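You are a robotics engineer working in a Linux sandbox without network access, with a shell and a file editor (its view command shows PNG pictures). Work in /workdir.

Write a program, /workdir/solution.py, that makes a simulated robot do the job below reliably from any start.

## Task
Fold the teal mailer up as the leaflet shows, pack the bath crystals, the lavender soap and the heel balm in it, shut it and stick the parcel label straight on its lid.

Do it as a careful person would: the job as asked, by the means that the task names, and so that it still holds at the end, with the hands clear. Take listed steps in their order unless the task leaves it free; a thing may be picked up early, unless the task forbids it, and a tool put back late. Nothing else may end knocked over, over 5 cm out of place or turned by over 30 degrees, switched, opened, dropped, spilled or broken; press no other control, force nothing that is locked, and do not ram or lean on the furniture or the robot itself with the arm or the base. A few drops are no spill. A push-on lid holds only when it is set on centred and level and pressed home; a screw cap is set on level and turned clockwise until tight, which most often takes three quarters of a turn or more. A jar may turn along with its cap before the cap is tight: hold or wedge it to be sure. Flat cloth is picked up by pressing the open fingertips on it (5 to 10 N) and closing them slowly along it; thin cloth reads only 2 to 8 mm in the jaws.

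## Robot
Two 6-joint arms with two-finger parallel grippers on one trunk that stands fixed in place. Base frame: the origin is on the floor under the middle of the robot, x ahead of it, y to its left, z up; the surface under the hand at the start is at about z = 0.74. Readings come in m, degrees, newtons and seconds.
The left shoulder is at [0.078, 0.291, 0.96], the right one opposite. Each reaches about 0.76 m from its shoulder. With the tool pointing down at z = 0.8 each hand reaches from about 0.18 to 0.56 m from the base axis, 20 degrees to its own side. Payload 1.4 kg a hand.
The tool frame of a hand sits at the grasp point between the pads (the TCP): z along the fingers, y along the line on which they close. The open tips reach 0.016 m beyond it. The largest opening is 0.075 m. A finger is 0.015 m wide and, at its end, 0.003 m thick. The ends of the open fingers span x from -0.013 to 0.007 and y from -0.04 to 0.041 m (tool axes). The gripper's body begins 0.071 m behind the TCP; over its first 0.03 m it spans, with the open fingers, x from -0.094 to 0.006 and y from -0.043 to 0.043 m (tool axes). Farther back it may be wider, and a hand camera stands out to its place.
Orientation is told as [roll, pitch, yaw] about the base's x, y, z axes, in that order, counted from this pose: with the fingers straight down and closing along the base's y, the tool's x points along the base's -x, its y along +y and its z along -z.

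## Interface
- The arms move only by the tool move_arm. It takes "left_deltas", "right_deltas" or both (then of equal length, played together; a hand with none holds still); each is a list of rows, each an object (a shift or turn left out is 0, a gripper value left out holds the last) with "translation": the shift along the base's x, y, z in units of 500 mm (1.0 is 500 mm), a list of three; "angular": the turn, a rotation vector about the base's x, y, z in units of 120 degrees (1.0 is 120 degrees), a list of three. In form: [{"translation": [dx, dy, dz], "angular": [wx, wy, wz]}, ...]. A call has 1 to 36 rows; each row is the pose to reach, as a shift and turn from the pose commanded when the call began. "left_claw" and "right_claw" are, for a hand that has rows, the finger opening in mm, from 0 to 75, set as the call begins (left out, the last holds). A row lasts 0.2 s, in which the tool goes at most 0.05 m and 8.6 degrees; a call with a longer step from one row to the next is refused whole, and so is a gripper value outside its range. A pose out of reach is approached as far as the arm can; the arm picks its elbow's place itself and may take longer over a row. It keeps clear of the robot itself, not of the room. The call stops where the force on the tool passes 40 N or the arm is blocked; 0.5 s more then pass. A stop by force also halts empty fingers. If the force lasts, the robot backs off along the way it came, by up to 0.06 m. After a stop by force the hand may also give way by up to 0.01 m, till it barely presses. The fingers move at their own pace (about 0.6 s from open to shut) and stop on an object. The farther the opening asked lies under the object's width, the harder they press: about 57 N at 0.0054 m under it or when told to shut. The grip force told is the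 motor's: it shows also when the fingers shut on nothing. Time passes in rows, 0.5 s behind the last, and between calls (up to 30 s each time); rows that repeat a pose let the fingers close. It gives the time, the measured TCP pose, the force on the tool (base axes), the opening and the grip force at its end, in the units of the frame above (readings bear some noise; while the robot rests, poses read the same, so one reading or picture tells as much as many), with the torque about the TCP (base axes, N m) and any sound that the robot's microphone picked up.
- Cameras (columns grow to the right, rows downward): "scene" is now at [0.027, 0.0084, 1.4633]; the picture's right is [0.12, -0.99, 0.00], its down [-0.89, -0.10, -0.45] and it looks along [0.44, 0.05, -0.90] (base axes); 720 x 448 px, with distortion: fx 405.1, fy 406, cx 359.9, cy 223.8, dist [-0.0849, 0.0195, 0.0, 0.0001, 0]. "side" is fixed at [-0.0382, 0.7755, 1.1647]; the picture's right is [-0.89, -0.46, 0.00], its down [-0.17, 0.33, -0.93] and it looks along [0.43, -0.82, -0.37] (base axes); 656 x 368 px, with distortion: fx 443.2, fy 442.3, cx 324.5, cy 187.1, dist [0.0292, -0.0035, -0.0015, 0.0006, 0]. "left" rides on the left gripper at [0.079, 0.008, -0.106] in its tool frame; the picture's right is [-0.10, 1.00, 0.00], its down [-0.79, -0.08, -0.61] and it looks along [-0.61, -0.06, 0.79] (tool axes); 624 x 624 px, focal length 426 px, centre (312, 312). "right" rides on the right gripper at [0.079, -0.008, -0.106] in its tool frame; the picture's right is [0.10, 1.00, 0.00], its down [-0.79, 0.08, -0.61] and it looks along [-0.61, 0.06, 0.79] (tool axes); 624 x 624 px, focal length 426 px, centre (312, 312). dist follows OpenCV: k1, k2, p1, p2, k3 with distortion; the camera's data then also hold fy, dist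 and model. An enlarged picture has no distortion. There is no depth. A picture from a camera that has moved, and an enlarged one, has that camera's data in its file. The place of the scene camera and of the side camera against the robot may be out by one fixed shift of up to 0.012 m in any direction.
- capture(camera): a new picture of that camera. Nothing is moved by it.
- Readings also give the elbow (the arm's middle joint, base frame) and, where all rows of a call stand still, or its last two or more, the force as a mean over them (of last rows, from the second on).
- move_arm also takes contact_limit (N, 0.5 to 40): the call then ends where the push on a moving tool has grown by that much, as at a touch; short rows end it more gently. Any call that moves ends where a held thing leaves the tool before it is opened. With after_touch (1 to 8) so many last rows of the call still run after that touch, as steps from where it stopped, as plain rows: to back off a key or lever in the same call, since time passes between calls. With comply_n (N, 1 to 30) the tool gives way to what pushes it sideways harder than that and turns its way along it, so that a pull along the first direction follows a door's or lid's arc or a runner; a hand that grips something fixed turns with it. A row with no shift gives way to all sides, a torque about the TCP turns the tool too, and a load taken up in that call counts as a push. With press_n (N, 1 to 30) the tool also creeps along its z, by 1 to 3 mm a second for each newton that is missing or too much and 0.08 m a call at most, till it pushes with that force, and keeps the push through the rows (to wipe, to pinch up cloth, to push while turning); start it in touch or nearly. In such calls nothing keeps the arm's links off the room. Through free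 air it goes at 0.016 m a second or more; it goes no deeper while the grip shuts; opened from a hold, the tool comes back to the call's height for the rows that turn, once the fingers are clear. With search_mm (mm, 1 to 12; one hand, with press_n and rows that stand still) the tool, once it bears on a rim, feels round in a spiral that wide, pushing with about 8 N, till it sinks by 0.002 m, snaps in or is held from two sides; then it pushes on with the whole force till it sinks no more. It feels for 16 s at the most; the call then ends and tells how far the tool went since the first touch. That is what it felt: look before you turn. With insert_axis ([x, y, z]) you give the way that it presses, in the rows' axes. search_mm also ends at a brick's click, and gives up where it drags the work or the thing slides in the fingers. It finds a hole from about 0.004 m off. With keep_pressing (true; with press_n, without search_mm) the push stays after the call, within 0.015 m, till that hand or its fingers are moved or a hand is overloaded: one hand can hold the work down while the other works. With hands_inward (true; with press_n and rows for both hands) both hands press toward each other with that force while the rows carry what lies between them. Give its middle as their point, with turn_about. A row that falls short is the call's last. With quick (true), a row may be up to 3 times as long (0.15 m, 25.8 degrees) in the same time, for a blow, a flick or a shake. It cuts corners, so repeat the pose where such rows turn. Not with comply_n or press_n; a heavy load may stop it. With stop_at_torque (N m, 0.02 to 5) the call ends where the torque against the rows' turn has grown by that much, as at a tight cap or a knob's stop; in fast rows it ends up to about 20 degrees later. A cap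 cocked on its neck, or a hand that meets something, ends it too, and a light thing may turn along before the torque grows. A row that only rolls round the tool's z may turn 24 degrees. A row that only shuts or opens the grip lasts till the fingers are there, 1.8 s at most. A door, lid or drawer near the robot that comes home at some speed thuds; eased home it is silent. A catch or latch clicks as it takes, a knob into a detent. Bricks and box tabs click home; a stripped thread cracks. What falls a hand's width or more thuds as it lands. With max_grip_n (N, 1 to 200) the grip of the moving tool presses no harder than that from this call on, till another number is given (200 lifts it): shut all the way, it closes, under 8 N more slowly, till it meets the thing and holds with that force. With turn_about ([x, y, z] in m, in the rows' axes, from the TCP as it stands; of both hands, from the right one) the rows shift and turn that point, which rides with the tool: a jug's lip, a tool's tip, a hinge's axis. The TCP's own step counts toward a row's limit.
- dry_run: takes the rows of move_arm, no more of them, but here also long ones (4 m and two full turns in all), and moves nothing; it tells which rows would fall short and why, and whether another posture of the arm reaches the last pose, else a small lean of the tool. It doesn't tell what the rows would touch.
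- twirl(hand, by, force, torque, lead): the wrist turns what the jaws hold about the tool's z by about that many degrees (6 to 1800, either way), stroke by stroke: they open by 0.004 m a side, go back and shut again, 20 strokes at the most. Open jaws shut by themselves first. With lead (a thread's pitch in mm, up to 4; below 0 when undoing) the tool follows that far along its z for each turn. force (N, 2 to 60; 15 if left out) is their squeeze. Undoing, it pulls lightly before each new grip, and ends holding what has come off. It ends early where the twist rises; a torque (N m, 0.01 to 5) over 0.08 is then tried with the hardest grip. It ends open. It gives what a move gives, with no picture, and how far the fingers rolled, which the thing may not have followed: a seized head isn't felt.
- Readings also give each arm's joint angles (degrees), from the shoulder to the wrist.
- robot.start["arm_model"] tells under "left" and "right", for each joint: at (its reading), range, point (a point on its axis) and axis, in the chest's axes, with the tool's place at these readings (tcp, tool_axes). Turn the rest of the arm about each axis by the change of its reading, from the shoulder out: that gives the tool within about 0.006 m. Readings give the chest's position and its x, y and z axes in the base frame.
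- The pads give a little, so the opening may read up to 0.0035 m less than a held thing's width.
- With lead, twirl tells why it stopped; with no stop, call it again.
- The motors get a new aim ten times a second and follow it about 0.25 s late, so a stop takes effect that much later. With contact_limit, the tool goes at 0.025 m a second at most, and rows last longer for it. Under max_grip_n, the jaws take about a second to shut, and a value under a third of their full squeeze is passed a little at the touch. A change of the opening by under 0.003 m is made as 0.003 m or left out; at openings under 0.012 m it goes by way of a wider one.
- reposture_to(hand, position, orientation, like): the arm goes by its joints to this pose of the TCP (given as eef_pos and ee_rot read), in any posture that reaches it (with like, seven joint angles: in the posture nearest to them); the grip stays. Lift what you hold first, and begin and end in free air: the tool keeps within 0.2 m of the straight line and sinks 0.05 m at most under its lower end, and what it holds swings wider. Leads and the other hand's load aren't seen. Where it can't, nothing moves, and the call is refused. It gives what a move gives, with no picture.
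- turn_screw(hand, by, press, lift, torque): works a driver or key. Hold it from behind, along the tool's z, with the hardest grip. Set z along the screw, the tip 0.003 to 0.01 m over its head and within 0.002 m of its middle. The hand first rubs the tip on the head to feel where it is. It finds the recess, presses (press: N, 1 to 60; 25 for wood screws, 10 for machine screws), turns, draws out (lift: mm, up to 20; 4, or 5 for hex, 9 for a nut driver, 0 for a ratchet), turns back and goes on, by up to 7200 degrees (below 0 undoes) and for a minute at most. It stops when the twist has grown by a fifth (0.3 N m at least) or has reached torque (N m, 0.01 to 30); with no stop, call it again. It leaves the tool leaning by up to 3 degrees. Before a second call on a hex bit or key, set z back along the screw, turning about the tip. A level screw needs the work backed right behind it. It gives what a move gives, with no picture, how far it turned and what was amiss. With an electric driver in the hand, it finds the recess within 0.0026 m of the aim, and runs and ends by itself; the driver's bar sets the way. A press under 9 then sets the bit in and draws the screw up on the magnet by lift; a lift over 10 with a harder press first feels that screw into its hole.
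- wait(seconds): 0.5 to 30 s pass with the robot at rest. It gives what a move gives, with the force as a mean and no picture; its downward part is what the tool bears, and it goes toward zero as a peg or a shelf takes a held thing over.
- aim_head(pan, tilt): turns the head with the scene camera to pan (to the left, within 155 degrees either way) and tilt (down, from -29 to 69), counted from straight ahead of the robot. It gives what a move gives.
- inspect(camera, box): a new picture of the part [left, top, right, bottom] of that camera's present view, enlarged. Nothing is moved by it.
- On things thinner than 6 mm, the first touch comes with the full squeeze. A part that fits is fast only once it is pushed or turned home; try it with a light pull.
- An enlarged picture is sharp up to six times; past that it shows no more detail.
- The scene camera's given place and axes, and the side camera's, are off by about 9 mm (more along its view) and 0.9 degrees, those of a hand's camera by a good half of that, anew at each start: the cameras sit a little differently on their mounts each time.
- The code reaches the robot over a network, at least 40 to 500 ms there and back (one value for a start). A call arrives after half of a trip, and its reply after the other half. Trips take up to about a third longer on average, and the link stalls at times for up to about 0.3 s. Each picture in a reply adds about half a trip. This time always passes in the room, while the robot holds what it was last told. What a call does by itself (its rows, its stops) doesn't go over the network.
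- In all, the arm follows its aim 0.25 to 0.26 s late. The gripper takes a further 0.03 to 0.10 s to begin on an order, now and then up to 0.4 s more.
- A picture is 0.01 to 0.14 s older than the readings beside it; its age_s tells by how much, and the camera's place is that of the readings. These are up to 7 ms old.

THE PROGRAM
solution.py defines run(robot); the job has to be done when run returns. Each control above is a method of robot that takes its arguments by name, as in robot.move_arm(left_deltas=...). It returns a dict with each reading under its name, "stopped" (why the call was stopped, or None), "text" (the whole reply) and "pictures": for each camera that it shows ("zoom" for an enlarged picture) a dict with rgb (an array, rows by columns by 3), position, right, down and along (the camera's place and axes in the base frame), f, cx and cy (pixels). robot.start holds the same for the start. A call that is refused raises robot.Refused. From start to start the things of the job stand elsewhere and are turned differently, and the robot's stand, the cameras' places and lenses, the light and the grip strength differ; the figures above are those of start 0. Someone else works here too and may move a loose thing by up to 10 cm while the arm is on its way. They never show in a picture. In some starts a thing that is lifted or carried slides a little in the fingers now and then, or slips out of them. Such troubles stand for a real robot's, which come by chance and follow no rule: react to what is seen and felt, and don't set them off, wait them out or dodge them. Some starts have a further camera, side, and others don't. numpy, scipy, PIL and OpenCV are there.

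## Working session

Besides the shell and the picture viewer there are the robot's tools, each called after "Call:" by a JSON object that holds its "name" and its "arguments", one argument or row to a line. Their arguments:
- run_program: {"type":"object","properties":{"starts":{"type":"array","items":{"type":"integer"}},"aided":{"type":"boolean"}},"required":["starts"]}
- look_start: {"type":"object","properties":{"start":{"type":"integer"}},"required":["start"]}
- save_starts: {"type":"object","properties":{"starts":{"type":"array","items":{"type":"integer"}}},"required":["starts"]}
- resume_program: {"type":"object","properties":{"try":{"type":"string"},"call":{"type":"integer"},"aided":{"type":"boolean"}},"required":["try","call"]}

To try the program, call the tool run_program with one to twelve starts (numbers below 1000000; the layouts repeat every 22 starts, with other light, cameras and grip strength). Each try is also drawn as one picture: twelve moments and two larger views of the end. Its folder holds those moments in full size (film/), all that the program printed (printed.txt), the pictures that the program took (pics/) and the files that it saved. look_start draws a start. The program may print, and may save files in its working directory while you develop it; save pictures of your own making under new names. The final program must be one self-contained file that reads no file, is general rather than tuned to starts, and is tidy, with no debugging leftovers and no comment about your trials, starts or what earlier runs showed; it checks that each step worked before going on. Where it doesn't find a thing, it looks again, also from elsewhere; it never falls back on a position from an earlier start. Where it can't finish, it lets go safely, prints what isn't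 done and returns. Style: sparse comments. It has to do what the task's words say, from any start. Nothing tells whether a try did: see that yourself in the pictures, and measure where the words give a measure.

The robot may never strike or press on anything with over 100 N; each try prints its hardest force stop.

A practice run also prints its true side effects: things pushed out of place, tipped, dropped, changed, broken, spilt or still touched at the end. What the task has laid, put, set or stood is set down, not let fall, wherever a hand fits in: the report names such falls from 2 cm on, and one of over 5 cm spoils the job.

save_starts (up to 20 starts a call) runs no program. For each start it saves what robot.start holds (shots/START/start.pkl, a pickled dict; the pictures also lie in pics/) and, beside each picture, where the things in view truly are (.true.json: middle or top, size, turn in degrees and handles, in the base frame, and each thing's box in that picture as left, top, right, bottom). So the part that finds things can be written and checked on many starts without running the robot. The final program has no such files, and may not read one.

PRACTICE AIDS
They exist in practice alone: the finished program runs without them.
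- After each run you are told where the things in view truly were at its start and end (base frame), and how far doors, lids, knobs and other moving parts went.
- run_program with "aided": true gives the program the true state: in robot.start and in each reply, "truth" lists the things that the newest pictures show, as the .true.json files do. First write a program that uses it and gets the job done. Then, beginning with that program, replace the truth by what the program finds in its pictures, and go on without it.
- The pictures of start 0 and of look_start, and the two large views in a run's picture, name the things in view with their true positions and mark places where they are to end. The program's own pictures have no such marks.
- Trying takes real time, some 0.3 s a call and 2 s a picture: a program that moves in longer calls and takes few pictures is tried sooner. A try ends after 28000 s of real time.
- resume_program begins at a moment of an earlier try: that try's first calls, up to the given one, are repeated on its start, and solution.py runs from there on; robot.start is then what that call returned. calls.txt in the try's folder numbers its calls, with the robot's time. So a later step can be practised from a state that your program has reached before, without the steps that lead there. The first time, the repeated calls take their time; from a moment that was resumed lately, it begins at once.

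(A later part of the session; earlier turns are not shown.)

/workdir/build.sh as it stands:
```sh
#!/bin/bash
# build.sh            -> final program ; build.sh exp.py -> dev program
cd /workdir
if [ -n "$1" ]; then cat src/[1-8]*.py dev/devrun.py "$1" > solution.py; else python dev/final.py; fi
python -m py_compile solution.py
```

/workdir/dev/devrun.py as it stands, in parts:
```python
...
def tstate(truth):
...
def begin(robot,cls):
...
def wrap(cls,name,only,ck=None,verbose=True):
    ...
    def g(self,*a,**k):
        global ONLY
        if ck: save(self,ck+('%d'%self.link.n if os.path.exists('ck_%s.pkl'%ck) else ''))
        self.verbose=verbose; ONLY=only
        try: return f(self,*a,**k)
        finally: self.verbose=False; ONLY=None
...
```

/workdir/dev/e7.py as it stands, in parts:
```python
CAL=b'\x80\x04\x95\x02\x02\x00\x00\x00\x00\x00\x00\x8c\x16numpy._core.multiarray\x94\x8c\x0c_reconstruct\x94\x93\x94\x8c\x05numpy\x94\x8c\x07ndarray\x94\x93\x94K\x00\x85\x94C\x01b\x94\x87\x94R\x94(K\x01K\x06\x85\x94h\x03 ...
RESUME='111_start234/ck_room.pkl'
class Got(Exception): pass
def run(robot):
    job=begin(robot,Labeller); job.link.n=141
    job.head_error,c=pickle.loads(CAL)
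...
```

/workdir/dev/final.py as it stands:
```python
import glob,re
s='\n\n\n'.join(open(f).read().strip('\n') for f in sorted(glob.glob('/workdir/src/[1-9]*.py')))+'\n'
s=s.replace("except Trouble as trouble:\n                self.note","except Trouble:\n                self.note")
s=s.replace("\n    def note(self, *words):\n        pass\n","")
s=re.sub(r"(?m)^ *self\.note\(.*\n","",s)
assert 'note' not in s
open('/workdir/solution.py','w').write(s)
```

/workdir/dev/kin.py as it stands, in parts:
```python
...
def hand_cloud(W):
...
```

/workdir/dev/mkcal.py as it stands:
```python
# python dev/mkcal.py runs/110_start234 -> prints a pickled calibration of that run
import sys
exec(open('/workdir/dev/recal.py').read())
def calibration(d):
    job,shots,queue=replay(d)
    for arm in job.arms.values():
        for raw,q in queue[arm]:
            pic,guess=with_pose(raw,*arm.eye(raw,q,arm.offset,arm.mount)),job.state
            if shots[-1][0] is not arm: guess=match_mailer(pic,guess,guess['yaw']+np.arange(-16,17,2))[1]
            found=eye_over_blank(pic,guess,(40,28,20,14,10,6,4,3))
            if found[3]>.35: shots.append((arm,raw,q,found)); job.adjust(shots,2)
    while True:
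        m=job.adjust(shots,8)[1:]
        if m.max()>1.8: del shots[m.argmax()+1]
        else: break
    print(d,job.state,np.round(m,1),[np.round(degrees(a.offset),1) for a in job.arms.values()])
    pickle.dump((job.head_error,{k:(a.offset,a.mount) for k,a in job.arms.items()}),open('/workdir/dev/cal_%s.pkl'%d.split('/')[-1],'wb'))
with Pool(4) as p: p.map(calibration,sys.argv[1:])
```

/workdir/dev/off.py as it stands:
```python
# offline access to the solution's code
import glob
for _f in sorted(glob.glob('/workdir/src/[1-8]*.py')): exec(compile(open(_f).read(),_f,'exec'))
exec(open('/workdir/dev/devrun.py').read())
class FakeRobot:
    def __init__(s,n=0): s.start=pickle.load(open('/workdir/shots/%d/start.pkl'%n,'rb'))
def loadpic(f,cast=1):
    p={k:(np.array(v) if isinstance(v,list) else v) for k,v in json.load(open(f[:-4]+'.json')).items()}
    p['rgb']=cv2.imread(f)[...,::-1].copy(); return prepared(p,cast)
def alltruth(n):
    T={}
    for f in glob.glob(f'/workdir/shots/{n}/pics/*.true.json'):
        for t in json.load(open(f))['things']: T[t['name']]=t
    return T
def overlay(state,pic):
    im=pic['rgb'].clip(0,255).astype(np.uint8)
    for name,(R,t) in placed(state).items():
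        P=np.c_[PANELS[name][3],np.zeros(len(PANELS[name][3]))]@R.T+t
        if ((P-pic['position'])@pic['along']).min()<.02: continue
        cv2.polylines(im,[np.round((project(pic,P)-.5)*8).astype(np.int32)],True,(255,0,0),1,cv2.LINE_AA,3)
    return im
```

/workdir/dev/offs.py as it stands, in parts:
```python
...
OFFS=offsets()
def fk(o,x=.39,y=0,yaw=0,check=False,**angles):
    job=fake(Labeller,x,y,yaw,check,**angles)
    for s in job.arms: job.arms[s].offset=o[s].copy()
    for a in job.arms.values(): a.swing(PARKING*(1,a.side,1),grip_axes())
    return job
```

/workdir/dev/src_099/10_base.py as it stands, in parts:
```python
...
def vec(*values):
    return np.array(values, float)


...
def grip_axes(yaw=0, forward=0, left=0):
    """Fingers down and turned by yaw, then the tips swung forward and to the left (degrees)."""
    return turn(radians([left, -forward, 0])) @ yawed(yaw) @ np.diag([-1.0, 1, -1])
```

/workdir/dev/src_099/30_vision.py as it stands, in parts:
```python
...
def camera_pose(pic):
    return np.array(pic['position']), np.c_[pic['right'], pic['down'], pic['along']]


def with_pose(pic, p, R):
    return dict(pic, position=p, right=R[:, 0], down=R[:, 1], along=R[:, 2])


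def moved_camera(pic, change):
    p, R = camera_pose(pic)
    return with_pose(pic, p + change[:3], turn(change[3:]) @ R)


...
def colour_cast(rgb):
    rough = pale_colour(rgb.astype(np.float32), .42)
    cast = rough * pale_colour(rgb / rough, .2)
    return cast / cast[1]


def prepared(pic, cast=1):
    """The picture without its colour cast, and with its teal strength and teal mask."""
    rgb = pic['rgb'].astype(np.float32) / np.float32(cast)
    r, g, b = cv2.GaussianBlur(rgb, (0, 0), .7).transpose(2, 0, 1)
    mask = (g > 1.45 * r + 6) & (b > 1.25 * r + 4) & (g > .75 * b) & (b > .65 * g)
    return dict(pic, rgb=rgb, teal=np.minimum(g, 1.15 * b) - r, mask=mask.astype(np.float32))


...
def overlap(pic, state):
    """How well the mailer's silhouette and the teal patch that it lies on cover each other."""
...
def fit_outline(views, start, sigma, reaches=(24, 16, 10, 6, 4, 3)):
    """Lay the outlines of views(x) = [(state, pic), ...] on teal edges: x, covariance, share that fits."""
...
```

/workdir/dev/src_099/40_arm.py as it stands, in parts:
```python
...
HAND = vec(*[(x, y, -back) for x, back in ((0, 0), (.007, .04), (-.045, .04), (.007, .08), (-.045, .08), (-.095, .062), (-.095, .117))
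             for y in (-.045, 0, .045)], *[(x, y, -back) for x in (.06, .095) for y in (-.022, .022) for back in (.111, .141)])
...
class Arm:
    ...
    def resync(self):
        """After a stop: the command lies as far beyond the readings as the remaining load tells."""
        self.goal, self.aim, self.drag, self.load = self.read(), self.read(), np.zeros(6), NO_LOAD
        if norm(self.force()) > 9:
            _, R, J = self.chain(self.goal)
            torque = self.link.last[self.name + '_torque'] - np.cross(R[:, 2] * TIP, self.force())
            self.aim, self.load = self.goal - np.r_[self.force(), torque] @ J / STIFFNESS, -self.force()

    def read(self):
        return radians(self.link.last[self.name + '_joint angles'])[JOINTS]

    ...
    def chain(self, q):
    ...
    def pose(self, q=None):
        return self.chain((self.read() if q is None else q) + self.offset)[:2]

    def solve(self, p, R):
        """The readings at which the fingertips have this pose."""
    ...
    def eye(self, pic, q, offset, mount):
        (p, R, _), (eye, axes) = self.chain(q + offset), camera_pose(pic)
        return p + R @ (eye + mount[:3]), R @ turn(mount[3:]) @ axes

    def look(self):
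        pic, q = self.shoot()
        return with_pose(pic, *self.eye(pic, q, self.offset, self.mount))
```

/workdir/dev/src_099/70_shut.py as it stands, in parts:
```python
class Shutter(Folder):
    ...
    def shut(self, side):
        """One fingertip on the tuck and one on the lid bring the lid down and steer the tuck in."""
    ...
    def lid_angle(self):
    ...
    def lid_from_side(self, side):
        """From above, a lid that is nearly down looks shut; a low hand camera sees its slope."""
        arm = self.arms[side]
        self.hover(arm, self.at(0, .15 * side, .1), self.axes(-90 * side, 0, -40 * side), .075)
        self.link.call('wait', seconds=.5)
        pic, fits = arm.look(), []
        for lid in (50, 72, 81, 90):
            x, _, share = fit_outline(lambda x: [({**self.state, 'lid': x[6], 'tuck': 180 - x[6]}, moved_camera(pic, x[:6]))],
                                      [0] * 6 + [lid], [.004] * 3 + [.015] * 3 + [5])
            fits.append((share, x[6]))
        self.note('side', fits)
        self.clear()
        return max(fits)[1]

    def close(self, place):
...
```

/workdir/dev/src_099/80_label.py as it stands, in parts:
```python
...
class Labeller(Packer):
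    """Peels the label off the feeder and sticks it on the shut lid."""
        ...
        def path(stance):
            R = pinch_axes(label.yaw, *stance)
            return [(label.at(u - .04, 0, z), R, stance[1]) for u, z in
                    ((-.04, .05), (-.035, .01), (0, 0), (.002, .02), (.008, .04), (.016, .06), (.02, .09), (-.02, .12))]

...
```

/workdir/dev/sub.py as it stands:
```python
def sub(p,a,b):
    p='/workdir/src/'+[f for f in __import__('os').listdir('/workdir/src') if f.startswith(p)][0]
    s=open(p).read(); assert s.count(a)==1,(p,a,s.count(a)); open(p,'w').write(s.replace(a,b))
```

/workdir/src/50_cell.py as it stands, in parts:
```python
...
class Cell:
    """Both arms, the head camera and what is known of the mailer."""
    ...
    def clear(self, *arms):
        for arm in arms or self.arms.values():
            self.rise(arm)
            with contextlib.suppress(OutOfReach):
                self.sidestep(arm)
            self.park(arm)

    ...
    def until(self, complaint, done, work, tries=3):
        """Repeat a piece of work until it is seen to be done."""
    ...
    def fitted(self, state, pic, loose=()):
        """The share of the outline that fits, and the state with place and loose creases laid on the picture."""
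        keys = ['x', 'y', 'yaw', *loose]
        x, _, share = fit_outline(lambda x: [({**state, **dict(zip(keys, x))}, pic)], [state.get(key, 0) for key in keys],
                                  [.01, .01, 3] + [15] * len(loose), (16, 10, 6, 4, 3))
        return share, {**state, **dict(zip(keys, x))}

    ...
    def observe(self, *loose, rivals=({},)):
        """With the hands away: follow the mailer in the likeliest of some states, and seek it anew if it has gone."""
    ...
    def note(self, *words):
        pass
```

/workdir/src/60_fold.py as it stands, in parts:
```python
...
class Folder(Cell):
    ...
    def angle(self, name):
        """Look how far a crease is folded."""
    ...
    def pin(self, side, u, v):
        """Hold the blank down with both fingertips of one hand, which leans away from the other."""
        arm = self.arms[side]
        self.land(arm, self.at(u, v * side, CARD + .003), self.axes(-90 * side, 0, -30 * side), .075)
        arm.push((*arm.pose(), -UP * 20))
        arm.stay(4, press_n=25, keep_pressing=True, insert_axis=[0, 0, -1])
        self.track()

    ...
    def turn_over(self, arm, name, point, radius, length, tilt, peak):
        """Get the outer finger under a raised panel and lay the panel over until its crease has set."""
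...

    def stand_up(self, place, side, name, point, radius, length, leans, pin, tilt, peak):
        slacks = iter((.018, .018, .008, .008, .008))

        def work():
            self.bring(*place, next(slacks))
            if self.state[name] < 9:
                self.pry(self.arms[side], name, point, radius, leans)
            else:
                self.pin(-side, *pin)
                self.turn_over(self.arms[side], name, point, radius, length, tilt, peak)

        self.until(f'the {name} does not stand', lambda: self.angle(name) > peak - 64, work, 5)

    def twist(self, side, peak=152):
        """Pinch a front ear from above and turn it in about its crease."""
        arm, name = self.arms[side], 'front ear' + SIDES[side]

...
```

```bash
cd /workdir; grep -h "places" runs/09[678]_start*/log.txt runs/108*/log.txt /dev/null | awk '{print $3,$4,$5,$7,$8}' | tr '\n' ';' | cut -c1-1500; echo; cat dev/full.py; head -c 600 dev/offs.py
```

```text
0.266 [0.41 0.02 ] [0.4;    ;0.226 [0.39 0.11 ] [0.37;0.206 [0.39 0.03 ] [0.38;0.234 [0.38 0.05 ] [0.37;    ;0.270 [0.38 0.02 ] [0.37;0.266 [0.41 0.02 ] [0.4;0.230 [0.39 0.03 ] [0.38;    ;0.270 [0.38 0.15 ] [0.37;    ;0.270 [0.38 0.02 ] [0.37;job.places=job.plan_places(); job.make_room()   ;0.306 [0.4 0.02 ] [0.39;0.306 [0.4 0.02 ] [0.39;0.278 [0.38 0.02 ] [0.37;    ;0.222 [0.39 0.03 ] [0.38;0.266 [0.41 0.02 ] [0.4;0.266 [0.41 0.02 ] [0.39;0.278 [0.38 0.02 ] [0.37;0.266 [0.41 0.02 ] [0.4;0.274 [0.38 0.02 ] [0.37;0.234 [0.38 0.05 ] [0.37;0.266 [0.41 0.02 ] [0.4;0.234 [0.39 0.03 ] [0.38;0.274 [0.37 0.11 ] [0.36;0.266 [0.37 0.02 ] [0.36;0.266 [0.41 0.03 ] [0.4;0.282 [0.39 0.02 ] [0.38;0.270 [0.38 0.02 ] [0.37;

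# offline replay of the folding near the feeder: reach + gap to the feeder
exec(open('/workdir/dev/offs.py').read())
from multiprocessing import Pool
def full(a):
    n,dx,dy=a; T=alltruth(n); m=tstate(list(T.values())); out=[]
    job=fk(OFFS[list(OFFS)[n%len(OFFS)]],m['x'],m['y'],m['yaw'])
    t=T['parcel label']; label=Block(t['centre'],t['yaw']+90,LABEL)
    edge=bt0(prepared(FakeRobot(n).start['pictures']['scene']))[1]
    job.link.obstacles=[Block(label.at(.034,0,-FEEDER[2]),label.yaw,FEEDER),Block(label.at(0,0,-FEEDER[2]),label.yaw,LABEL+UP*FEEDER[2])]
    globals()['bare_table']=lambda p:(0,edge); job.see_label=lambda:label; job.observe=lambda *a,**k:1
    ears,walls,box=job.plan_places()
    def watch(a,p,R):
        C=hand_cloud(a.W)[0]@R.T+p; LOG['f']=min(LOG['f'],*[b.gaps(C).min() for b in job.link.obstacles])
    job.watch=watch
    def S(name,f):
        LOG.update(gap=1,rows=0,calls=0,near={},f=1)
        try: f(); job.clear()
        except Trouble as e:
            out.append(name+'!'+str(e)[4:50])
            for arm in job.arms.values(): arm.goal=arm.solve(PARKING*(1,arm.side,1),grip_axes()); arm.load=NO_LOAD
        if LOG['gap']<.004: out.append(name+' gap%.0f'%(LOG['gap']*1e3))
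        if LOG['f']<.012: out.append(name+' f%.0f'%(LOG['f']*1e3))
    Arm.width=lambda s:s.W+.02
    S('slide',lambda:job.slide(*ears)); job.state.update(x=ears[0]+dx,y=ears[1]+dy,yaw=0)
    job.bring=lambda *a:None
    def until(c,done,work,tries=3):
        name=c[4:-15]; job.state[name]=0; S('pry '+name,work); job.state[name]=13; S('turn '+name,work); job.state[name]=90
    job.until=until; side = 1 if ears[1] < .075 else -1
    job.stand_up(ears, side, 'front', (-.059, .055*side), .063, .19, (0, .2, .4), (.052, .075), 27, 147)
    for s in SIDES: job.state['front ear'+SIDES[s]]=0; S('twist%d'%s,lambda:job.twist(s))
    for side in SIDES: job.stand_up(ears, side, 'back ear' + SIDES[side], (.085, .095 * side), .054, .059, (.3, .42, .55, .7), (.02, .13), 33, 152)
    S('slide2',lambda:job.slide(*walls)); job.state.update(x=walls[0]+dx/2,y=walls[1]+dy/2,yaw=0)
    for s,arm in job.arms.items(): S('inner%d'%s,lambda:job.pry(arm,'inner'+SIDES[s],(0,.168*s),.0605,(.25,.4,.55)))
    Arm.width=lambda s:.009
    def click(): job.link.clicks+=1; return [0,0,0]
    Arm.force=lambda s:click()
    S('rollL',lambda:(job.raise_back(-1),job.roll(1))); S('rollR',lambda:(job.clamp(1,.005),job.roll(-1)))
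    job.until=lambda c,d,w,*a:w(); job.settle_at=lambda x,y,s,w:w()
    S('shift',lambda:job.shift_box(*box)); job.state.update(x=box[0]+dx,y=dy,lid=-3)
    S('wingL',lambda:job.fold_wing(1)); S('wingR',lambda:job.fold_wing(-1)); S('tuck',lambda:job.fold_tuck(1))
    job.state.update(lid=91,tuck=89); sk=[]
    S('peel',lambda:sk.append(job.peel(label))); S('lay',lambda:job.lay(sk[0]))
    return '%d %s (%.2f,%.2f) (%.2f,%.2f) '%(n,a[1:],*ears,*walls)+'; '.join(o for o in out if not o.startswith('peel f'))
bt0=bare_table
if __name__=='__main__':
    with Pool(2) as p:
        for r in p.map(full,[(n,.007,-.007) for n in range(22)]+[(n,0,0) for n in(8,18)]): print(r)
exec(open('/workdir/dev/kin.py').read())
Cell.note=lambda *a:None
Cell.nip=lambda s,arm,t,g:setattr(arm,'W',t)
def offsets():
    O={}
    for f in sorted(glob.glob('/workdir/runs/09[1-9]_start*/ck_cal.pkl')+glob.glob('/workdir/runs/1*_start*/ck_cal.pkl')):
        d,arms,n,last=pickle.load(open(f,'rb')); O[int(f.split('start')[1].split('/')[0].split('_')[0])]={s:arms[s]['offset'] for s in arms}
    return O
OFFS=offsets()
def fk(o,x=.39,y=0,yaw=0,check=False,**angles):
    job=fake(Labeller,x,y,yaw,check,**angles)
    for s in job.arms: job.arms[s].offset=o[s].copy()
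    for a in job.arms.val
```

```bash
cd /workdir; cat > /tmp/t.py <<'E'
exec(open('/workdir/dev/offs.py').read())
class Got(Exception): pass
job=fk({1:np.zeros(6),-1:np.zeros(6)}); arm=job.arms[1]
def grab(path,options): raise Got(path)
arm.choose=grab
for tilt,x,lean,res in [(27,.38,.28,46),(27,.39,.28,0),(27,.39,.42,25),(27,.39,.7,25),(20,.37,.28,44),(20,.38,.28,0),(20,.38,.42,0),(20,.38,.55,11),(20,.39,.7,0),(27,.36,.28,76),(20,.36,.28,66)]:
    job.state=dict(x=x,y=0,yaw=0,front=14)
    try: job.turn_over(arm,'front',(-.059,.055),.063,.19,tilt,147)
    except Got as g: path=g.args[0]
    p,R=path(lean)[0][:2]; C=p+HAND@R.T; k=C[:,0].argmin()
    D=hand_cloud(.04)[0]@R.T+p; j=D[:,0].argmin(); low=D[D[:,2]<.86]; 
    print(tilt,x,lean,res,C[k],HAND[k],'| cloud',D[j],hand_cloud(.04)[0][j],low[:,0].min().round(4), np.round([s[0][0] for s in path(lean)[:3]],3))
print({n:[np.round((fk(o).arms[s].pose(q:=fk({1:np.zeros(6),-1:np.zeros(6)}).arms[s].solve(vec(.27,.06*s,.76),grip_axes(0,27)))[0]-vec(.27,.06*s,.76))[0]*1e3) for s in(1,-1)] for n,o in OFFS.items()})
E
python /tmp/t.py | sed 's/np.float64//g'
```

```text
27 0.38 0.28 46 [ 0.1595 -0.0049  0.8612] [-0.095 -0.045 -0.117] | cloud [ 0.1614 -0.004   0.8619] [-0.094 -0.043 -0.117] 0.1645 [0.262 0.279 0.283]
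27 0.39 0.28 0 [ 0.1695 -0.0049  0.8612] [-0.095 -0.045 -0.117] | cloud [ 0.1714 -0.004   0.8619] [-0.094 -0.043 -0.117] 0.1745 [0.272 0.289 0.293]
27 0.39 0.42 25 [0.1666 0.0127 0.8669] [-0.095 -0.045 -0.117] | cloud [0.1686 0.0136 0.8675] [-0.094 -0.043 -0.117] 0.173 [0.272 0.289 0.293]
27 0.39 0.7 25 [0.1641 0.0443 0.872 ] [-0.095 -0.045 -0.117] | cloud [0.1661 0.0451 0.8724] [-0.094 -0.043 -0.117] 0.1724 [0.272 0.289 0.293]
20 0.37 0.28 44 [ 0.1638 -0.0049  0.8708] [-0.095 -0.045 -0.117] | cloud [ 0.1658 -0.004   0.8712] [-0.094 -0.043 -0.117] 0.1704 [0.253 0.269 0.273]
20 0.38 0.28 0 [ 0.1738 -0.0049  0.8708] [-0.095 -0.045 -0.117] | cloud [ 0.1758 -0.004   0.8712] [-0.094 -0.043 -0.117] 0.1804 [0.263 0.279 0.283]
20 0.38 0.42 0 [0.1716 0.0127 0.8768] [-0.095 -0.045 -0.117] | cloud [0.1736 0.0136 0.8771] [-0.094 -0.043 -0.117] 0.1802 [0.263 0.279 0.283]
20 0.38 0.55 11 [0.1704 0.0281 0.8802] [-0.095 -0.045 -0.117] | cloud [0.1724 0.029  0.8804] [-0.094 -0.043 -0.117] 0.1806 [0.263 0.279 0.283]
20 0.39 0.7 0 [0.1797 0.0443 0.8821] [-0.095 -0.045 -0.117] | cloud [0.1817 0.0451 0.8822] [-0.094 -0.043 -0.117] 0.1914 [0.273 0.289 0.293]
27 0.36 0.28 76 [ 0.1395 -0.0049  0.8612] [-0.095 -0.045 -0.117] | cloud [ 0.1414 -0.004   0.8619] [-0.094 -0.043 -0.117] 0.1445 [0.242 0.259 0.263]
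20 0.36 0.28 66 [ 0.1538 -0.0049  0.8708] [-0.095 -0.045 -0.117] | cloud [ 0.1558 -0.004   0.8712] [-0.094 -0.043 -0.117] 0.1604 [0.243 0.259 0.263]
{1: [(-2.0), (-1.0)], 2: [(-1.0), (-0.0)], 3: [(-2.0), (-5.0)], 4: [(-11.0), (-9.0)], 5: [(-2.0), (-6.0)], 6: [(-4.0), (-6.0)], 7: [(-7.0), (-8.0)], 8: [(3.0), (3.0)], 16: [(-5.0), (-6.0)], 18: [(-2.0), (-1.0)], 9: [(5.0), (-1.0)], 10: [(-4.0), (-9.0)], 12: [(-1.0), (2.0)], 13: [(-9.0), (-14.0)], 14: [(9.0), (1.0)], 15: [(0.0), (-4.0)], 17: [(8.0), (-1.0)], 20: [(-2.0), (-4.0)], 21: [(-8.0), (-6.0)], 22: [(-2.0), (-2.0)], 25: [(-2.0), (-6.0)], 27: [(-3.0), (-6.0)], 31: [(8.0), (1.0)], 32: [(-5.0), (-8.0)], 33: [(-0.0), (3.0)], 36: [(10.0), (0.0)], 38: [(-6.0), (-6.0)], 39: [(9.0), (-1.0)], 40: [(-2.0), (0.0)], 41: [(-5.0), (-9.0)], 42: [(-1.0), (-3.0)], 207: [(7.0), (2.0)], 218: [(-1.0), (-4.0)], 234: [(10.0), (1.0)]}
```

```bash
cd /workdir; python - <<'E'
exec(open('/workdir/dev/sub.py').read())
sub('60','''    def stand_up(self, place, side, name, point, radius, length, leans, pin, tilt, peak):
        slacks = iter((.018, .018, .008, .008, .008))
''','''    def stand_up(self, place, side, name, point, radius, length, leans, pin, tilt, peak):
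        """Pry a panel and turn it over; where the hand can't get at it, bring the panel nearer the mailer's middle place."""
        place, slacks = np.array(place), iter((.018, .018, .008, .008, .008, .008))
''')
sub('60','''                self.pin(-side, *pin)
                self.turn_over(self.arms[side], name, point, radius, length, tilt, peak)

        self.until(f'the {name} does not stand', lambda: self.angle(name) > peak - 64, work, 5)''','''                self.pin(-side, *pin)
                try:
                    self.turn_over(self.arms[side], name, point, radius, length, tilt, peak)
                except Trouble:
                    place[0] += .013 if name == 'front' else -.006
                    raise

        self.until(f'the {name} does not stand', lambda: self.angle(name) > peak - 64, work, 6)''')
sub('60','''where the hand can't get at it, bring the panel nearer the mailer's middle place.''','''if the hand can't get at it, the mailer is moved along for the next try.''')
E
awk '$4!="move_arm"{printf "%s:%s ", $1,substr($4,1,4)}' runs/110_start230/calls.txt | cut -d' ' -f100-; cat src/30_vision* | sed -n 1,175p
```

```text
680:capt 681:insp 703:wait 713:capt 714:insp 732:wait 745:capt 746:insp 763:capt 773:wait 778:capt 805:capt 808:wait 809:capt 813:capt 814:insp 829:capt 830:insp 859:capt 860:insp 874:capt 875:insp 876:insp 890:capt 891:insp 892:insp 


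CELL = .004
GRID = np.mgrid[10:230, -165:166].transpose(1, 2, 0) * CELL


def project(pic, points):
    d = np.asarray(points, float) - pic['position']
    depth = np.maximum(d @ pic['along'], 1e-3)
    x, y = d @ pic['right'] / depth, d @ pic['down'] / depth
    if 'dist' in pic:
        k1, k2, p1, p2, k3 = pic['dist']
        r = x * x + y * y
        gain = 1 + k1 * r + k2 * r ** 2 + k3 * r ** 3
        x, y = x * gain + 2 * p1 * x * y + p2 * (r + 2 * x * x), y * gain + p1 * (r + 2 * y * y) + 2 * p2 * x * y
    return np.stack([pic['f'] * x + pic['cx'], pic.get('fy', pic['f']) * y + pic['cy']], -1)


def camera_pose(pic):
    return np.array(pic['position']), np.c_[pic['right'], pic['down'], pic['along']]


def with_pose(pic, p, R):
    return dict(pic, position=p, right=R[:, 0], down=R[:, 1], along=R[:, 2])


def moved_camera(pic, change):
    p, R = camera_pose(pic)
    return with_pose(pic, p + change[:3], turn(change[3:]) @ R)


def pale_colour(rgb, saturation):
    """The middling colour of a picture's light, nearly grey parts."""
    top = rgb.max(2)
    pale = (top - rgb.min(2) < saturation * top) & (top > .55 * np.percentile(top, 90))
    return np.median(rgb[pale], 0) if pale.any() else np.full(3, 200, np.float32)


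def colour_cast(rgb):
    rough = pale_colour(rgb.astype(np.float32), .42)
    cast = rough * pale_colour(rgb / rough, .2)
    return cast / cast[1]


def prepared(pic, cast=1):
    """The picture without its colour cast, and with its teal strength and teal mask."""
    rgb = pic['rgb'].astype(np.float32) / np.float32(cast)
    r, g, b = cv2.GaussianBlur(rgb, (0, 0), .7).transpose(2, 0, 1)
    mask = (g > 1.45 * r + 6) & (b > 1.25 * r + 4) & (g > .75 * b) & (b > .65 * g)
    return dict(pic, rgb=rgb, teal=np.minimum(g, 1.15 * b) - r, mask=mask.astype(np.float32))


def sample(image, uv):
    return ndimage.map_coordinates(image, [uv[..., 1] - .5, uv[..., 0] - .5], order=1, mode='nearest')


def plan_view(pic, image, height=TABLE):
    """A map of a level plane, on the cells of GRID."""
    uv = project(pic, np.dstack([GRID, np.full(GRID.shape[:2], height)])).astype(np.float32) - .5
    return cv2.remap(image, uv[..., 0], uv[..., 1], cv2.INTER_LINEAR)


def match_mailer(pic, state, yaws):
    """Rough place of the mailer in a picture, and the share of its outline's area that speaks for it."""
    votes, eye, half, best = plan_view(pic, 2 * pic['mask'] - 1), pic['position'], 90, (0, state)
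    for yaw in yaws:
        stencil = np.zeros((2 * half + 1, 2 * half + 1), np.uint8)
        for name, (R, t) in placed({**state, 'yaw': yaw}).items():
            rays = PANELS[name][3] @ R[:, :2].T + t - eye
            corners = ((eye + rays * (TABLE - eye[2]) / rays[:, 2:])[:, :2] - (state['x'], state['y'])) / CELL + half
            cv2.fillPoly(stencil, [np.round(corners[:, ::-1] * 8).astype(np.int32)], 1, shift=3)
        weights = 2.0 * stencil - cv2.dilate(stencil, np.ones((13, 13), np.uint8))
        score = cv2.filter2D(votes, -1, weights.astype(np.float32), borderType=cv2.BORDER_CONSTANT) / abs(weights).sum()
        if score.max() > best[0]:
            x, y = GRID.reshape(-1, 2)[score.argmax()]
            best = (score.max(), {**state, 'x': x, 'y': y, 'yaw': yaw})
    return best


def overlap(pic, state):
    """How well the mailer's silhouette and the teal patch that it lies on cover each other."""
    model = np.zeros(pic['mask'].shape, np.uint8)
    for name, (R, t) in placed(state).items():
        cv2.fillPoly(model, [np.round((project(pic, PANELS[name][3] @ R[:, :2].T + t) - .5) * 8).astype(np.int32)], 1, shift=3)
    teal = cv2.morphologyEx((pic['mask'] > .5).astype(np.uint8), cv2.MORPH_CLOSE, np.ones((5, 5), np.uint8))
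    patches = ndimage.label(ndimage.binary_fill_holes(teal))[0]
    patch = patches == np.bincount(patches[model > 0], minlength=2)[1:].argmax() + 1
    if state.get('lid', 0) > 80 and patch.any():
        patch = cv2.fillConvexPoly(np.zeros_like(model), cv2.convexHull(np.argwhere(patch)[:, ::-1].astype(np.int32)), 1) > 0
    return (patch & (model > 0)).sum() / max((patch | (model > 0)).sum(), 1)


def gauge(pic, state, name, angles):
    """For each crease angle, how well the panel's cut edges lie on brown lines in the teal."""
    scores, eye = [], pic['position']
    for angle in angles:
        frames = placed({**state, name: angle})
        R, t = frames[name]
        points, normals = CUTS[name][0] @ R.T + t, CUTS[name][1] @ R.T
        sight = (eye - points) / norm(eye - points, axis=1)[:, None]
        across = np.cross(np.cross(R[:, 2], normals), sight)
        across *= CARD * 1.3 / norm(across, axis=1)[:, None]
        mid, *beside = (sample(pic['teal'], project(pic, points + across * k)) for k in (0, -1, 1))
        ridge = np.clip((np.mean(beside, 0) - mid) / (np.max(beside, 0).clip(0) + 15), 0, 1) * (np.max(beside, 0) > 12)
        seen = ((normals * sight).sum(1) > .3) & (ray_hits(frames, eye, points, name) > .995)
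        scores.append(ridge[seen].sum() / (seen.sum() + 5))
    return ndimage.gaussian_filter1d(scores, 1)


def outline(state, pic):
    """The mailer's outline in a picture: panel, points on it, pixels and outward normals."""
    frames, eye = placed(state), pic['position']
    corner = np.array(pic['rgb'].shape[1::-1]) - 4
    for name, (R, t) in frames.items():
        local, normals = RIMS[name]
        local = local + UP * np.sign((eye - t) @ R[:, 2]) * CARD / 2
        points, normals = local @ R.T + t, normals @ R.T
        tangents = np.cross(R[:, 2], normals)
        outward = np.cross(tangents, points - eye)
        outward /= norm(outward, axis=1)[:, None]
        facing = (outward * normals).sum(1)
        outward *= np.sign(facing)[:, None]
        uv = project(pic, points)
        ok = ((points - eye) @ pic['along'] > .03) & (uv > 4).all(1) & (uv < corner).all(1) & (abs(facing) > .12)
        ok &= ray_hits(frames, eye, points, name) > .995
        for gap in (.0015, .005):
            ok &= np.isinf(ray_hits(frames, eye, points + outward * gap))
        if ok.any():
            n = (project(pic, points + tangents * .001) - uv)[:, ::-1] * (1, -1)
            sign = np.sign(((project(pic, points + outward * .001) - uv) * n).sum(1))
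            yield name, local[ok], uv[ok], (n * (sign / (norm(n, axis=1) + 1e-9))[:, None])[ok]


def find_edges(pic, uv, normals, reach):
    """The nearest fall from teal to something else along each normal."""
    steps = np.arange(-reach - 4, reach + 4.01, .5)
    line = uv[:, None] + steps[:, None] * normals[:, None]
    teal, mask = sample(pic['teal'], line), sample(pic['mask'], line)
    fall = teal[:, 6:-10] - teal[:, 10:-6]
    good = (mask[:, 2:-14] > .5) & (mask[:, 16:] < .5) & (fall > 6) & (fall > .25 * teal[:, 2:-14])
    good[:, 1:-1] &= (fall[:, 1:-1] >= fall[:, :-2]) & (fall[:, 1:-1] > fall[:, 2:])
    good[:, [0, -1]] = False
    at, row = steps[8:-8], np.arange(len(uv))
    k = np.where(good, abs(at), 1e9).argmin(1).clip(1, len(at) - 2)
    a, b, c = fall[row, k - 1], fall[row, k], fall[row, k + 1]
    offset = at[k] + .25 * (a - c) / np.minimum(a - 2 * b + c, -1e-6)
    return uv + offset[:, None] * normals, good.any(1)


def fit_outline(views, start, sigma, reaches=(24, 16, 10, 6, 4, 3)):
    """Lay the outlines of views(x) = [(state, pic), ...] on teal edges: x, covariance, share that fits."""
    start, sigma = np.array(start, float), np.array(sigma, float)
    x = start.copy()
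    for reach in reaches:
        seen, total = [], 0
        for state, pic in views(x):
            seen.append([])
            for name, local, uv, normals in outline(state, pic):
                found, ok = find_edges(pic, uv, normals, reach)
                seen[-1].append((name, local[ok], found[ok], normals[ok]))
                total += len(uv)

        def misses(x):
            parts = [np.zeros(0)]
            for (state, pic), edges in zip(views(x), seen):
                frames = placed(state)
                for name, local, found, normals in edges:
                    R, t = frames[name]
                    parts.append(((project(pic, local @ R.T + t) - found) * normals).sum(1))
            return np.concatenate(parts)

        miss = misses(x)
        J = np.array([(misses(x + d * sigma * 1e-3) - miss) * 1e3 for d in np.eye(len(x))]).T
        step = np.zeros(len(x))
        for _ in range(6):
```

```bash
cd /workdir; python - <<'E'
cal=open('/workdir/dev/cal_110_start230.pkl','rb').read()
open('/workdir/dev/e8.py','w').write('CAL=%r\n'%cal+'''RESUME='111_start234/ck_room.pkl'
def setup(robot,n):
    job=begin(robot,Labeller); job.link.n=n; job.link.obstacles=[]
    job.head_error,c=pickle.loads(CAL)
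    for k,a in job.arms.items(): a.offset,a.mount=c[k]; a.resync()
    job.link.casts={c:colour_cast(cv2.imread('/workdir/runs/110_start230/pics/000_%s.png'%c)[...,::-1]) for c in('scene','left','right')}
    job.taken=((0,60),-1)
    job.state=dict(x=.385,y=0,yaw=0,front=90,back=90,lid=20,tuck=TUCK,wingL=90,wingR=90,**{n+t:90 for n in('outer','top','inner','front ear','back ear') for t in 'LR'})
    return job
TUCK=70
def run(robot):
    job=setup(robot,778)
    so=sys.stdout; sys.stdout=open('log.txt','w',buffering=1)
    wrap(Shutter,'shut',['lid','tuck','front','wingL','wingR'])
    s=dict(job.state,lid=-15,tuck=72); job.view=moved_camera(loadpic('/workdir/runs/110_start230/pics/792_scene.png',job.link.casts['scene']),job.head_error)
    keep=job.state; job.state=job.fitted(s,job.view)[1]
    ob,cl=job.observe,job.closer; job.observe=lambda:0; job.closer=lambda *a:moved_camera(loadpic('/workdir/runs/110_start230/pics/793_zoom.png',job.link.casts['scene']),job.head_error)
    keep['tuck']=job.angle('tuck'); job.state=keep; del job.observe,job.closer
    try:
        job.lid_angle(); print(job.state,tstate(job.link.truth))
        job.shut(1); job.lid_angle(); print(job.state,tstate(job.link.truth))
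    except Trouble as e: print('FAILED',e)
    sys.stdout=so
def loadpic(f,cast=1):
    p={k:(np.array(v) if isinstance(v,list) else v) for k,v in json.load(open(f[:-4]+'.json')).items()}
    p['rgb']=cv2.imread(f)[...,::-1].copy(); return prepared(p,cast)
''')
E
./build.sh dev/e8.py
```

```text
(no output)
```

Call:
{"name": "resume_program", "arguments": {
  "try": "110_start230",
  "call": 778,
  "aided": true
}}

```text
start 230: the program ran to its end; ended at 1664 s after 42 calls; force stops 0; side effects: none; picture: runs/114_start230/film.png
truly, at the start (base frame, m): teal mailer middle [0.444, 0.052, 0.741], turned -88.0 degrees; bath crystals middle [0.583, 0.31, 0.748], turned 137.0 degrees; teal mailer inside top [0.448, 0.053, 0.743], turned -88.0 degrees; lavender soap middle [0.416, 0.357, 0.748], turned 74.0 degrees; heel balm middle [0.434, -0.247, 0.748], turned -126.0 degrees; parcel label middle [0.551, -0.366, 0.815], turned -120.0 degrees; teal mailer left front ear middle [0.351, 0.171, 0.741], turned to -0.0 degrees (shut 90.0, open 0.0); teal mailer left wall top middle [0.438, 0.217, 0.741], turned to 0.0 degrees (shut 90.0, open 0.0); teal mailer left outer wall middle [0.44, 0.182, 0.741], turned to -0.0 degrees (shut 90.0, open 0.0); teal mailer left inner wall middle [0.437, 0.251, 0.741], turned to 0.0 degrees (shut 90.0, open 0.0); teal mailer front wall middle [0.354, 0.049, 0.741], turned to 0.0 degrees (shut 90.0, open 0.0); teal mailer left back ear middle [0.529, 0.177, 0.741], turned to 0.0 degrees (shut 90.0, open 0.0); teal mailer back wall middle [0.535, 0.055, 0.741], turned to -0.0 degrees (shut 90.0, open 0.0); teal mailer right front ear middle [0.359, -0.072, 0.741], turned to -0.0 degrees (shut 90.0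, open 0.0); teal mailer left lid wing middle [0.62, 0.169, 0.741], turned to 0.0 degrees (shut 90.0, open 0.0); label feeder middle [0.579, -0.382, 0.777], turned -120.0 degrees
truly, at the end (base frame, m): teal mailer middle [0.367, 0.009, 0.741], turned -93.0 degrees; bath crystals middle [0.365, 0.044, 0.751], turned 176.0 degrees; teal mailer inside top [0.371, 0.009, 0.743], turned -93.0 degrees; lavender soap middle [0.365, -0.025, 0.751], turned -4.0 degrees; heel balm middle [0.37, 0.042, 0.767], turned 178.0 degrees; parcel label middle [0.551, -0.366, 0.815], turned -120.0 degrees; label feeder middle [0.579, -0.382, 0.777], turned -120.0 degrees; teal mailer left wall top middle [0.372, 0.104, 0.805], turned to 88.2 degrees (shut 90.0, open 0.0); teal mailer left front ear middle [0.339, 0.106, 0.772], turned to 89.5 degrees (shut 90.0, open 0.0); teal mailer right wall top middle [0.362, -0.086, 0.805], turned to 89.5 degrees (shut 90.0, open 0.0); teal mailer left outer wall middle [0.372, 0.107, 0.773], turned to 89.6 degrees (shut 90.0, open 0.0); teal mailer left inner wall middle [0.372, 0.1, 0.774], turned to 91.2 degrees (shut 90.0, open 0.0); teal mailer left lid wing middle [0.373, 0.096, 0.779], turned to 89.6 degrees (shut 90.0, open 0.0); teal mailer right outer wall middle [0.361, -0.09, 0.773], turned to 89.6 degrees (shut 90.0, open 0.0); teal mailer right front ear middle [0.329, -0.084, 0.772], turned to 89.5 degrees (shut 90.0, open 0.0); teal mailer right inner wall middle [0.362, -0.082, 0.774], turned to 89.9 degrees (shut 90.0, open 0.0)
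truly, parts that move: teal mailer left front ear turns from 90 (shut) to 0 (open) degrees: -0 at the start, -20 to 152 on the way, 89.5 at the end; teal mailer left wall top turns from 90 (shut) to 0 (open) degrees: 0 at the start, 0 to 98.6 on the way, 88.2 at the end; teal mailer left outer wall turns from 90 (shut) to 0 (open) degrees: -0 at the start, -0.1 to 90.4 on the way, 89.6 at the end; teal mailer left inner wall turns from 90 (shut) to 0 (open) degrees: 0 at the start, 0 to 110.8 on the way, 91.2 at the end; teal mailer front wall turns from 90 (shut) to 0 (open) degrees: 0 at the start, 0 to 143.5 on the way, 89.3 at the end; teal mailer left back ear turns from 90 (shut) to 0 (open) degrees: 0 at the start, -0.1 to 160.7 on the way, 89.5 at the end; teal mailer back wall turns from 90 (shut) to 0 (open) degrees: -0 at the start, -0.1 to 91.2 on the way, 90.8 at the end; teal mailer right front ear turns from 90 (shut) to 0 (open) degrees: -0 at the start, -20 to 151 on the way, 89.5 at the end
```

```bash
cd /workdir; cut -c1-260 runs/114_start230/log.txt | sed 's/np.float64//g'
```

```text
778 angle tuck 76.000 true None @(369,-2,-10) line 0.48@76 fit-ok 52..124
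779 WATCH front 89 _run_module_as_main _run_code run lid_angle observe overview picture
779 observe (376,-2,-3.2)  0.860 1.227 TRUE (378,3,-2.0) lid=18 wingL=90 wingR=92 
779 angle lid 19.544 true 18.081051132334053 @(376,-2,-3)
{'x': (0.37641728944355396), 'y': (-0.002016198649389835), 'yaw': (-3.24784231068395), 'front': 90, 'back': 90, 'lid': (19.543501570008395), 'tuck': (76.0), 'wingL': 90, 'wingR': 90, 'outerL': 90, 'outerR': 90,
780 l 16,3,200 at 17,3,199 F-2,2,-2 w44.4  (378,3,-2.0) front=89 lid=17 tuck=72 wingL=90 wingR=92
781 l 16,3,184 at 16,3,183 F2,-0,1 w44.4  (378,3,-2.0) front=89 lid=17 tuck=72 wingL=90 wingR=92
782 l 10,3,165 at 5,4,164 F-0,-0,2 w44.4  (378,3,-2.0) front=89 lid=23 tuck=86 wingL=90 wingR=92
783 l -3,3,155 at -4,4,154 F1,-0,2 w44.4  (378,3,-2.0) front=89 lid=29 tuck=89 wingL=90 wingR=92
784 l -14,3,143 at -14,4,143 F0,-0,3 w44.4  (378,3,-2.0) front=89 lid=36 tuck=91 wingL=90 wingR=92
785 l -23,3,130 at -21,4,133 F2,-1,2 w43.7  (379,3,-2.0) front=89 lid=40 tuck=94 wingL=90 wingR=92
786 l -23,3,121 at -18,2,124 F-0,-0,3 w58.8  (379,3,-2.0) front=89 lid=41 tuck=94 wingL=90 wingR=92
787 l -24,3,115 at -22,1,114 F1,-1,3 w68.1  (379,3,-2.0) front=89 lid=45 tuck=94 wingL=90 wingR=92
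788 l -24,3,109 at -23,1,109 F2,-1,4 w75.1  (379,3,-2.0) front=89 lid=46 tuck=92 wingL=90 wingR=92
789 l -25,3,105 at -25,2,104 F3,-1,4 w72.2  (379,3,-2.0) front=89 lid=50 tuck=94 wingL=90 wingR=92
790 l -25,3,105 at -25,2,104 F1,-2,4 w72.2  (379,3,-2.0) front=89 lid=50 tuck=94 wingL=90 wingR=92
791 l -24,3,102 at -26,3,99 F1,-1,3 w69.6  (378,3,-2.0) front=89 lid=53 tuck=97 wingL=90 wingR=92
792 l -23,3,99 at -25,4,95 F2,-2,2 w64.8  (377,3,-2.0) front=89 lid=56 tuck=103 wingL=90 wingR=92
793 l -21,3,97 at -24,5,93 F-0,0,2 w58.5  (377,3,-2.0) front=89 lid=58 tuck=110 wingL=90 wingR=92
794 l -21,3,94 at -26,5,91 F1,-2,1 w54.0  (377,3,-2.0) front=89 lid=60 tuck=112 wingL=90 wingR=92
795 l -22,3,91 at -27,6,87 F1,-1,2 w53.3  (377,3,-2.0) front=89 lid=62 tuck=114 wingL=90 wingR=92
796 l -24,3,87 at -26,6,84 F0,-1,2 w53.3  (379,4,-2.0) front=89 lid=66 tuck=113 wingL=90 wingR=92
797 l -25,3,82 at -26,6,81 F-0,-1,2 w53.3  (380,3,-2.0) front=89 lid=68 tuck=112 wingL=90 wingR=92
798 l -26,3,78 at -26,5,78 F-1,0,2 w53.3  (384,3,-2.0) front=89 lid=70 tuck=110 wingL=90 wingR=92
799 l -26,3,74 at -22,4,78 F-2,1,7 w52.9  (388,1,-2.0) front=89 lid=69 tuck=110 wingL=90 wingR=92
800 l -27,3,69 at -21,1,79 F-2,1,6 w52.5  (390,1,-2.0) front=90 lid=67 tuck=113 wingL=90 wingR=92
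801 l -31,3,68 at -22,-0,74 F-0,1,3 w57.0  (390,1,-2.0) front=89 lid=72 tuck=104 wingL=90 wingR=92
802 l -35,3,68 at -27,-1,70 F1,-1,5 w61.4  (383,3,-2.0) front=88 lid=76 tuck=100 wingL=90 wingR=92
803 l -40,3,69 at -45,6,63 F-1,1,3 w67.0  (367,9,-3.0) front=89 lid=88 tuck=92 wingL=90 wingR=92
804 l -45,3,70 at -48,6,67 F-2,1,2 w74.7  (367,9,-3.0) front=89 lid=89 tuck=91 wingL=90 wingR=92
805 l -46,3,66 at -48,6,66 F-2,1,6 w74.7  (367,9,-3.0) front=89 lid=91 tuck=88 wingL=90 wingR=92
806 l -47,3,62 at -49,5,66 F-1,-1,15 w74.7  (367,9,-3.0) front=89 lid=91 tuck=88 wingL=90 wingR=92
807 l -49,3,59 at -48,5,65 F-1,1,20 w74.7  (367,9,-3.0) front=89 lid=92 tuck=88 wingL=90 wingR=92
808 l -49,3,59 at -48,5,64 F-2,2,19 w74.7  (367,9,-3.0) front=89 lid=92 tuck=88 wingL=90 wingR=92
809 l -49,3,59 at -46,5,66 F-3,2,8 w74.7  (367,9,-3.0) front=89 lid=92 tuck=88 wingL=90 wingR=92
810 l -49,3,140 at -48,5,138 F-2,1,-2 w74.7  (367,9,-3.0) front=89 lid=92 tuck=88 wingL=90 wingR=92
817 side [((0.5585106382978723), (49.48119257748363)), ((0.7794117647058824), (88.55612889175099)), ((0.8009708737864077), (88.61424921702671)), ((0.7906976744186046), (91.14444335
820 angle lid 88.614 true 92.2877617659459 @(365,5,-4)
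{'x': (0.36479399812196317), 'y': (0.004718810525282162), 'yaw': (-4.359426309122142), 'front': 90, 'back': 90, 'lid': (88.61424921702671), 'tuck': (76.0), 'wingL': 90, 'wingR': 90, 'outerL': 90, 'outerR': 90, 
```

```bash
cd /workdir; python - <<'E'
exec(open('/workdir/dev/sub.py').read())
sub('70','''        pic, fits = arm.look(), []
        for lid in (50, 72, 81, 90):
            x, _, share = fit_outline(lambda x: [({**self.state, 'lid': x[6], 'tuck': 180 - x[6]}, moved_camera(pic, x[:6]))],
                                      [0] * 6 + [lid], [.004] * 3 + [.015] * 3 + [5])
            fits.append((share, x[6]))
        self.note('side', fits)
        self.clear()
        return max(fits)[1]
''','''        pic = arm.look()
        self.clear()
        return self.lid_in(pic)

    def lid_in(self, pic):
        def rated(lid, tucked):
            def view(x):
                return {**self.state, 'lid': x[6], **({'tuck': 180 - x[6]} if tucked else {})}, moved_camera(pic, x[:6])

            x, _, share = fit_outline(lambda x: [view(x)], [0] * 6 + [lid], [.004] * 3 + [.015] * 3 + [5])
            return overlap(*view(x)[::-1]) + .3 * share, x[6]

        fits = [rated(lid, False) for lid in (30, 42, 54)] + [rated(lid, True) for lid in (72, 81, 90)]
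        self.note('side', fits)
        return max(fits)[1]
''')
E
python dev/mkcal.py runs/110_start22[4-9] runs/110_start23[1235] > /dev/null; ls dev/cal_* | wc -l
cat > dev/side.py <<'E'
exec(open('/workdir/dev/recal.py').read())
import sys
def one(d):
    n=int(d.split('start')[1]); rob=FakeRobot(n%22); job=Labeller(rob)
    job.head_error,c=pickle.load(open('/workdir/dev/cal_%s.pkl'%d.split('/')[-1],'rb'))
    cast={k:colour_cast(cv2.imread(d+'/pics/000_%s.png'%k)[...,::-1]) for k in('scene','left','right')}
    fs=sorted(glob.glob(d+'/pics/*.png'),key=lambda f:(int(f.split('/')[-1].split('_')[0]),f))
    i=[k for k,f in enumerate(fs) if f.endswith('left.png')][-1]
    job.view=moved_camera(loadpic(fs[i-1],cast['scene']),job.head_error)
    job.state=dict(x=.385,y=0,yaw=0,front=90,back=90,lid=20,tuck=74,wingL=90,wingR=90,**{n+t:90 for n in('outer','top','inner','front ear','back ear') for t in 'LR'})
    job.clear=lambda *a:None; job.overview=lambda *a:job.view
    job.observe('lid', rivals=[{'lid': lid} for lid in range(-15, 50, 18)] + [{'lid': 91, 'tuck': 89}]); head=job.state['lid']; job.state['tuck']=74
    arm=job.arms[1]; p,R,_=arm.chain(arm.read()); e,A=camera_pose(rob.start['pictures']['left']); ce,cA=R.T@(e-p),R.T@A
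    pic=loadpic(fs[i],cast['left']); e,A=camera_pose(pic); R=A@cA.T; arm.spare=lambda q:99; q=arm.solve(e-R@ce,R); p,R,_=arm.chain(q)
    pic=with_pose(pic,R.T@(e-p),R.T@A); pic=with_pose(pic,*arm.eye(pic,q,*c[1]))
    out=[]; Cell.note=lambda s,w,*a: out.extend(a[0]) if w=='side' else None
    t=time.time(); lid=job.lid_in(pic)
    return '%s head %.0f -> %.0f  '%(d[-12:],head,lid)+' '.join('%.2f@%.0f'%f for f in out)+' t=%.1f'%(time.time()-t)
with Pool(2) as p: print('\n'.join(p.map(one,sys.argv[1:])))
E
python dev/side.py runs/110_start22[4-9] runs/110_start23[01235]
```

```text
12
110_start224 head 95 -> 88  0.95@33 0.96@42 0.99@54 1.20@88 1.20@88 1.19@91 t=2.7
110_start225 head 37 -> 89  0.95@34 0.97@42 1.01@54 1.18@88 1.20@89 1.21@89 t=2.6
110_start226 head 38 -> 90  0.94@33 0.94@42 0.97@53 1.21@89 1.21@89 1.22@90 t=2.7
110_start227 head 93 -> 88  0.96@32 0.97@42 1.03@54 1.20@88 1.22@89 1.22@88 t=2.6
110_start228 head 93 -> 89  0.96@33 1.01@43 1.04@54 1.22@89 1.21@88 1.22@88 t=2.6
110_start229 head 94 -> 89  0.91@30 0.94@42 0.98@55 1.20@88 1.20@89 1.21@89 t=2.6
110_start230 head 92 -> 40  1.11@40 1.10@40 0.99@55 0.96@72 0.97@76 0.86@91 t=2.6
110_start231 head 93 -> 89  0.93@33 0.94@42 0.98@54 1.21@89 1.21@89 1.21@91 t=2.7
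110_start232 head 92 -> 89  0.94@32 0.95@42 0.97@54 1.22@89 1.23@89 1.20@91 t=2.5
110_start233 head 93 -> 89  0.93@30 0.95@42 1.00@54 1.19@88 1.20@88 1.21@89 t=2.5
110_start235 head 94 -> 89  0.94@30 0.91@42 0.99@54 1.22@89 1.21@89 1.22@89 t=2.5
```

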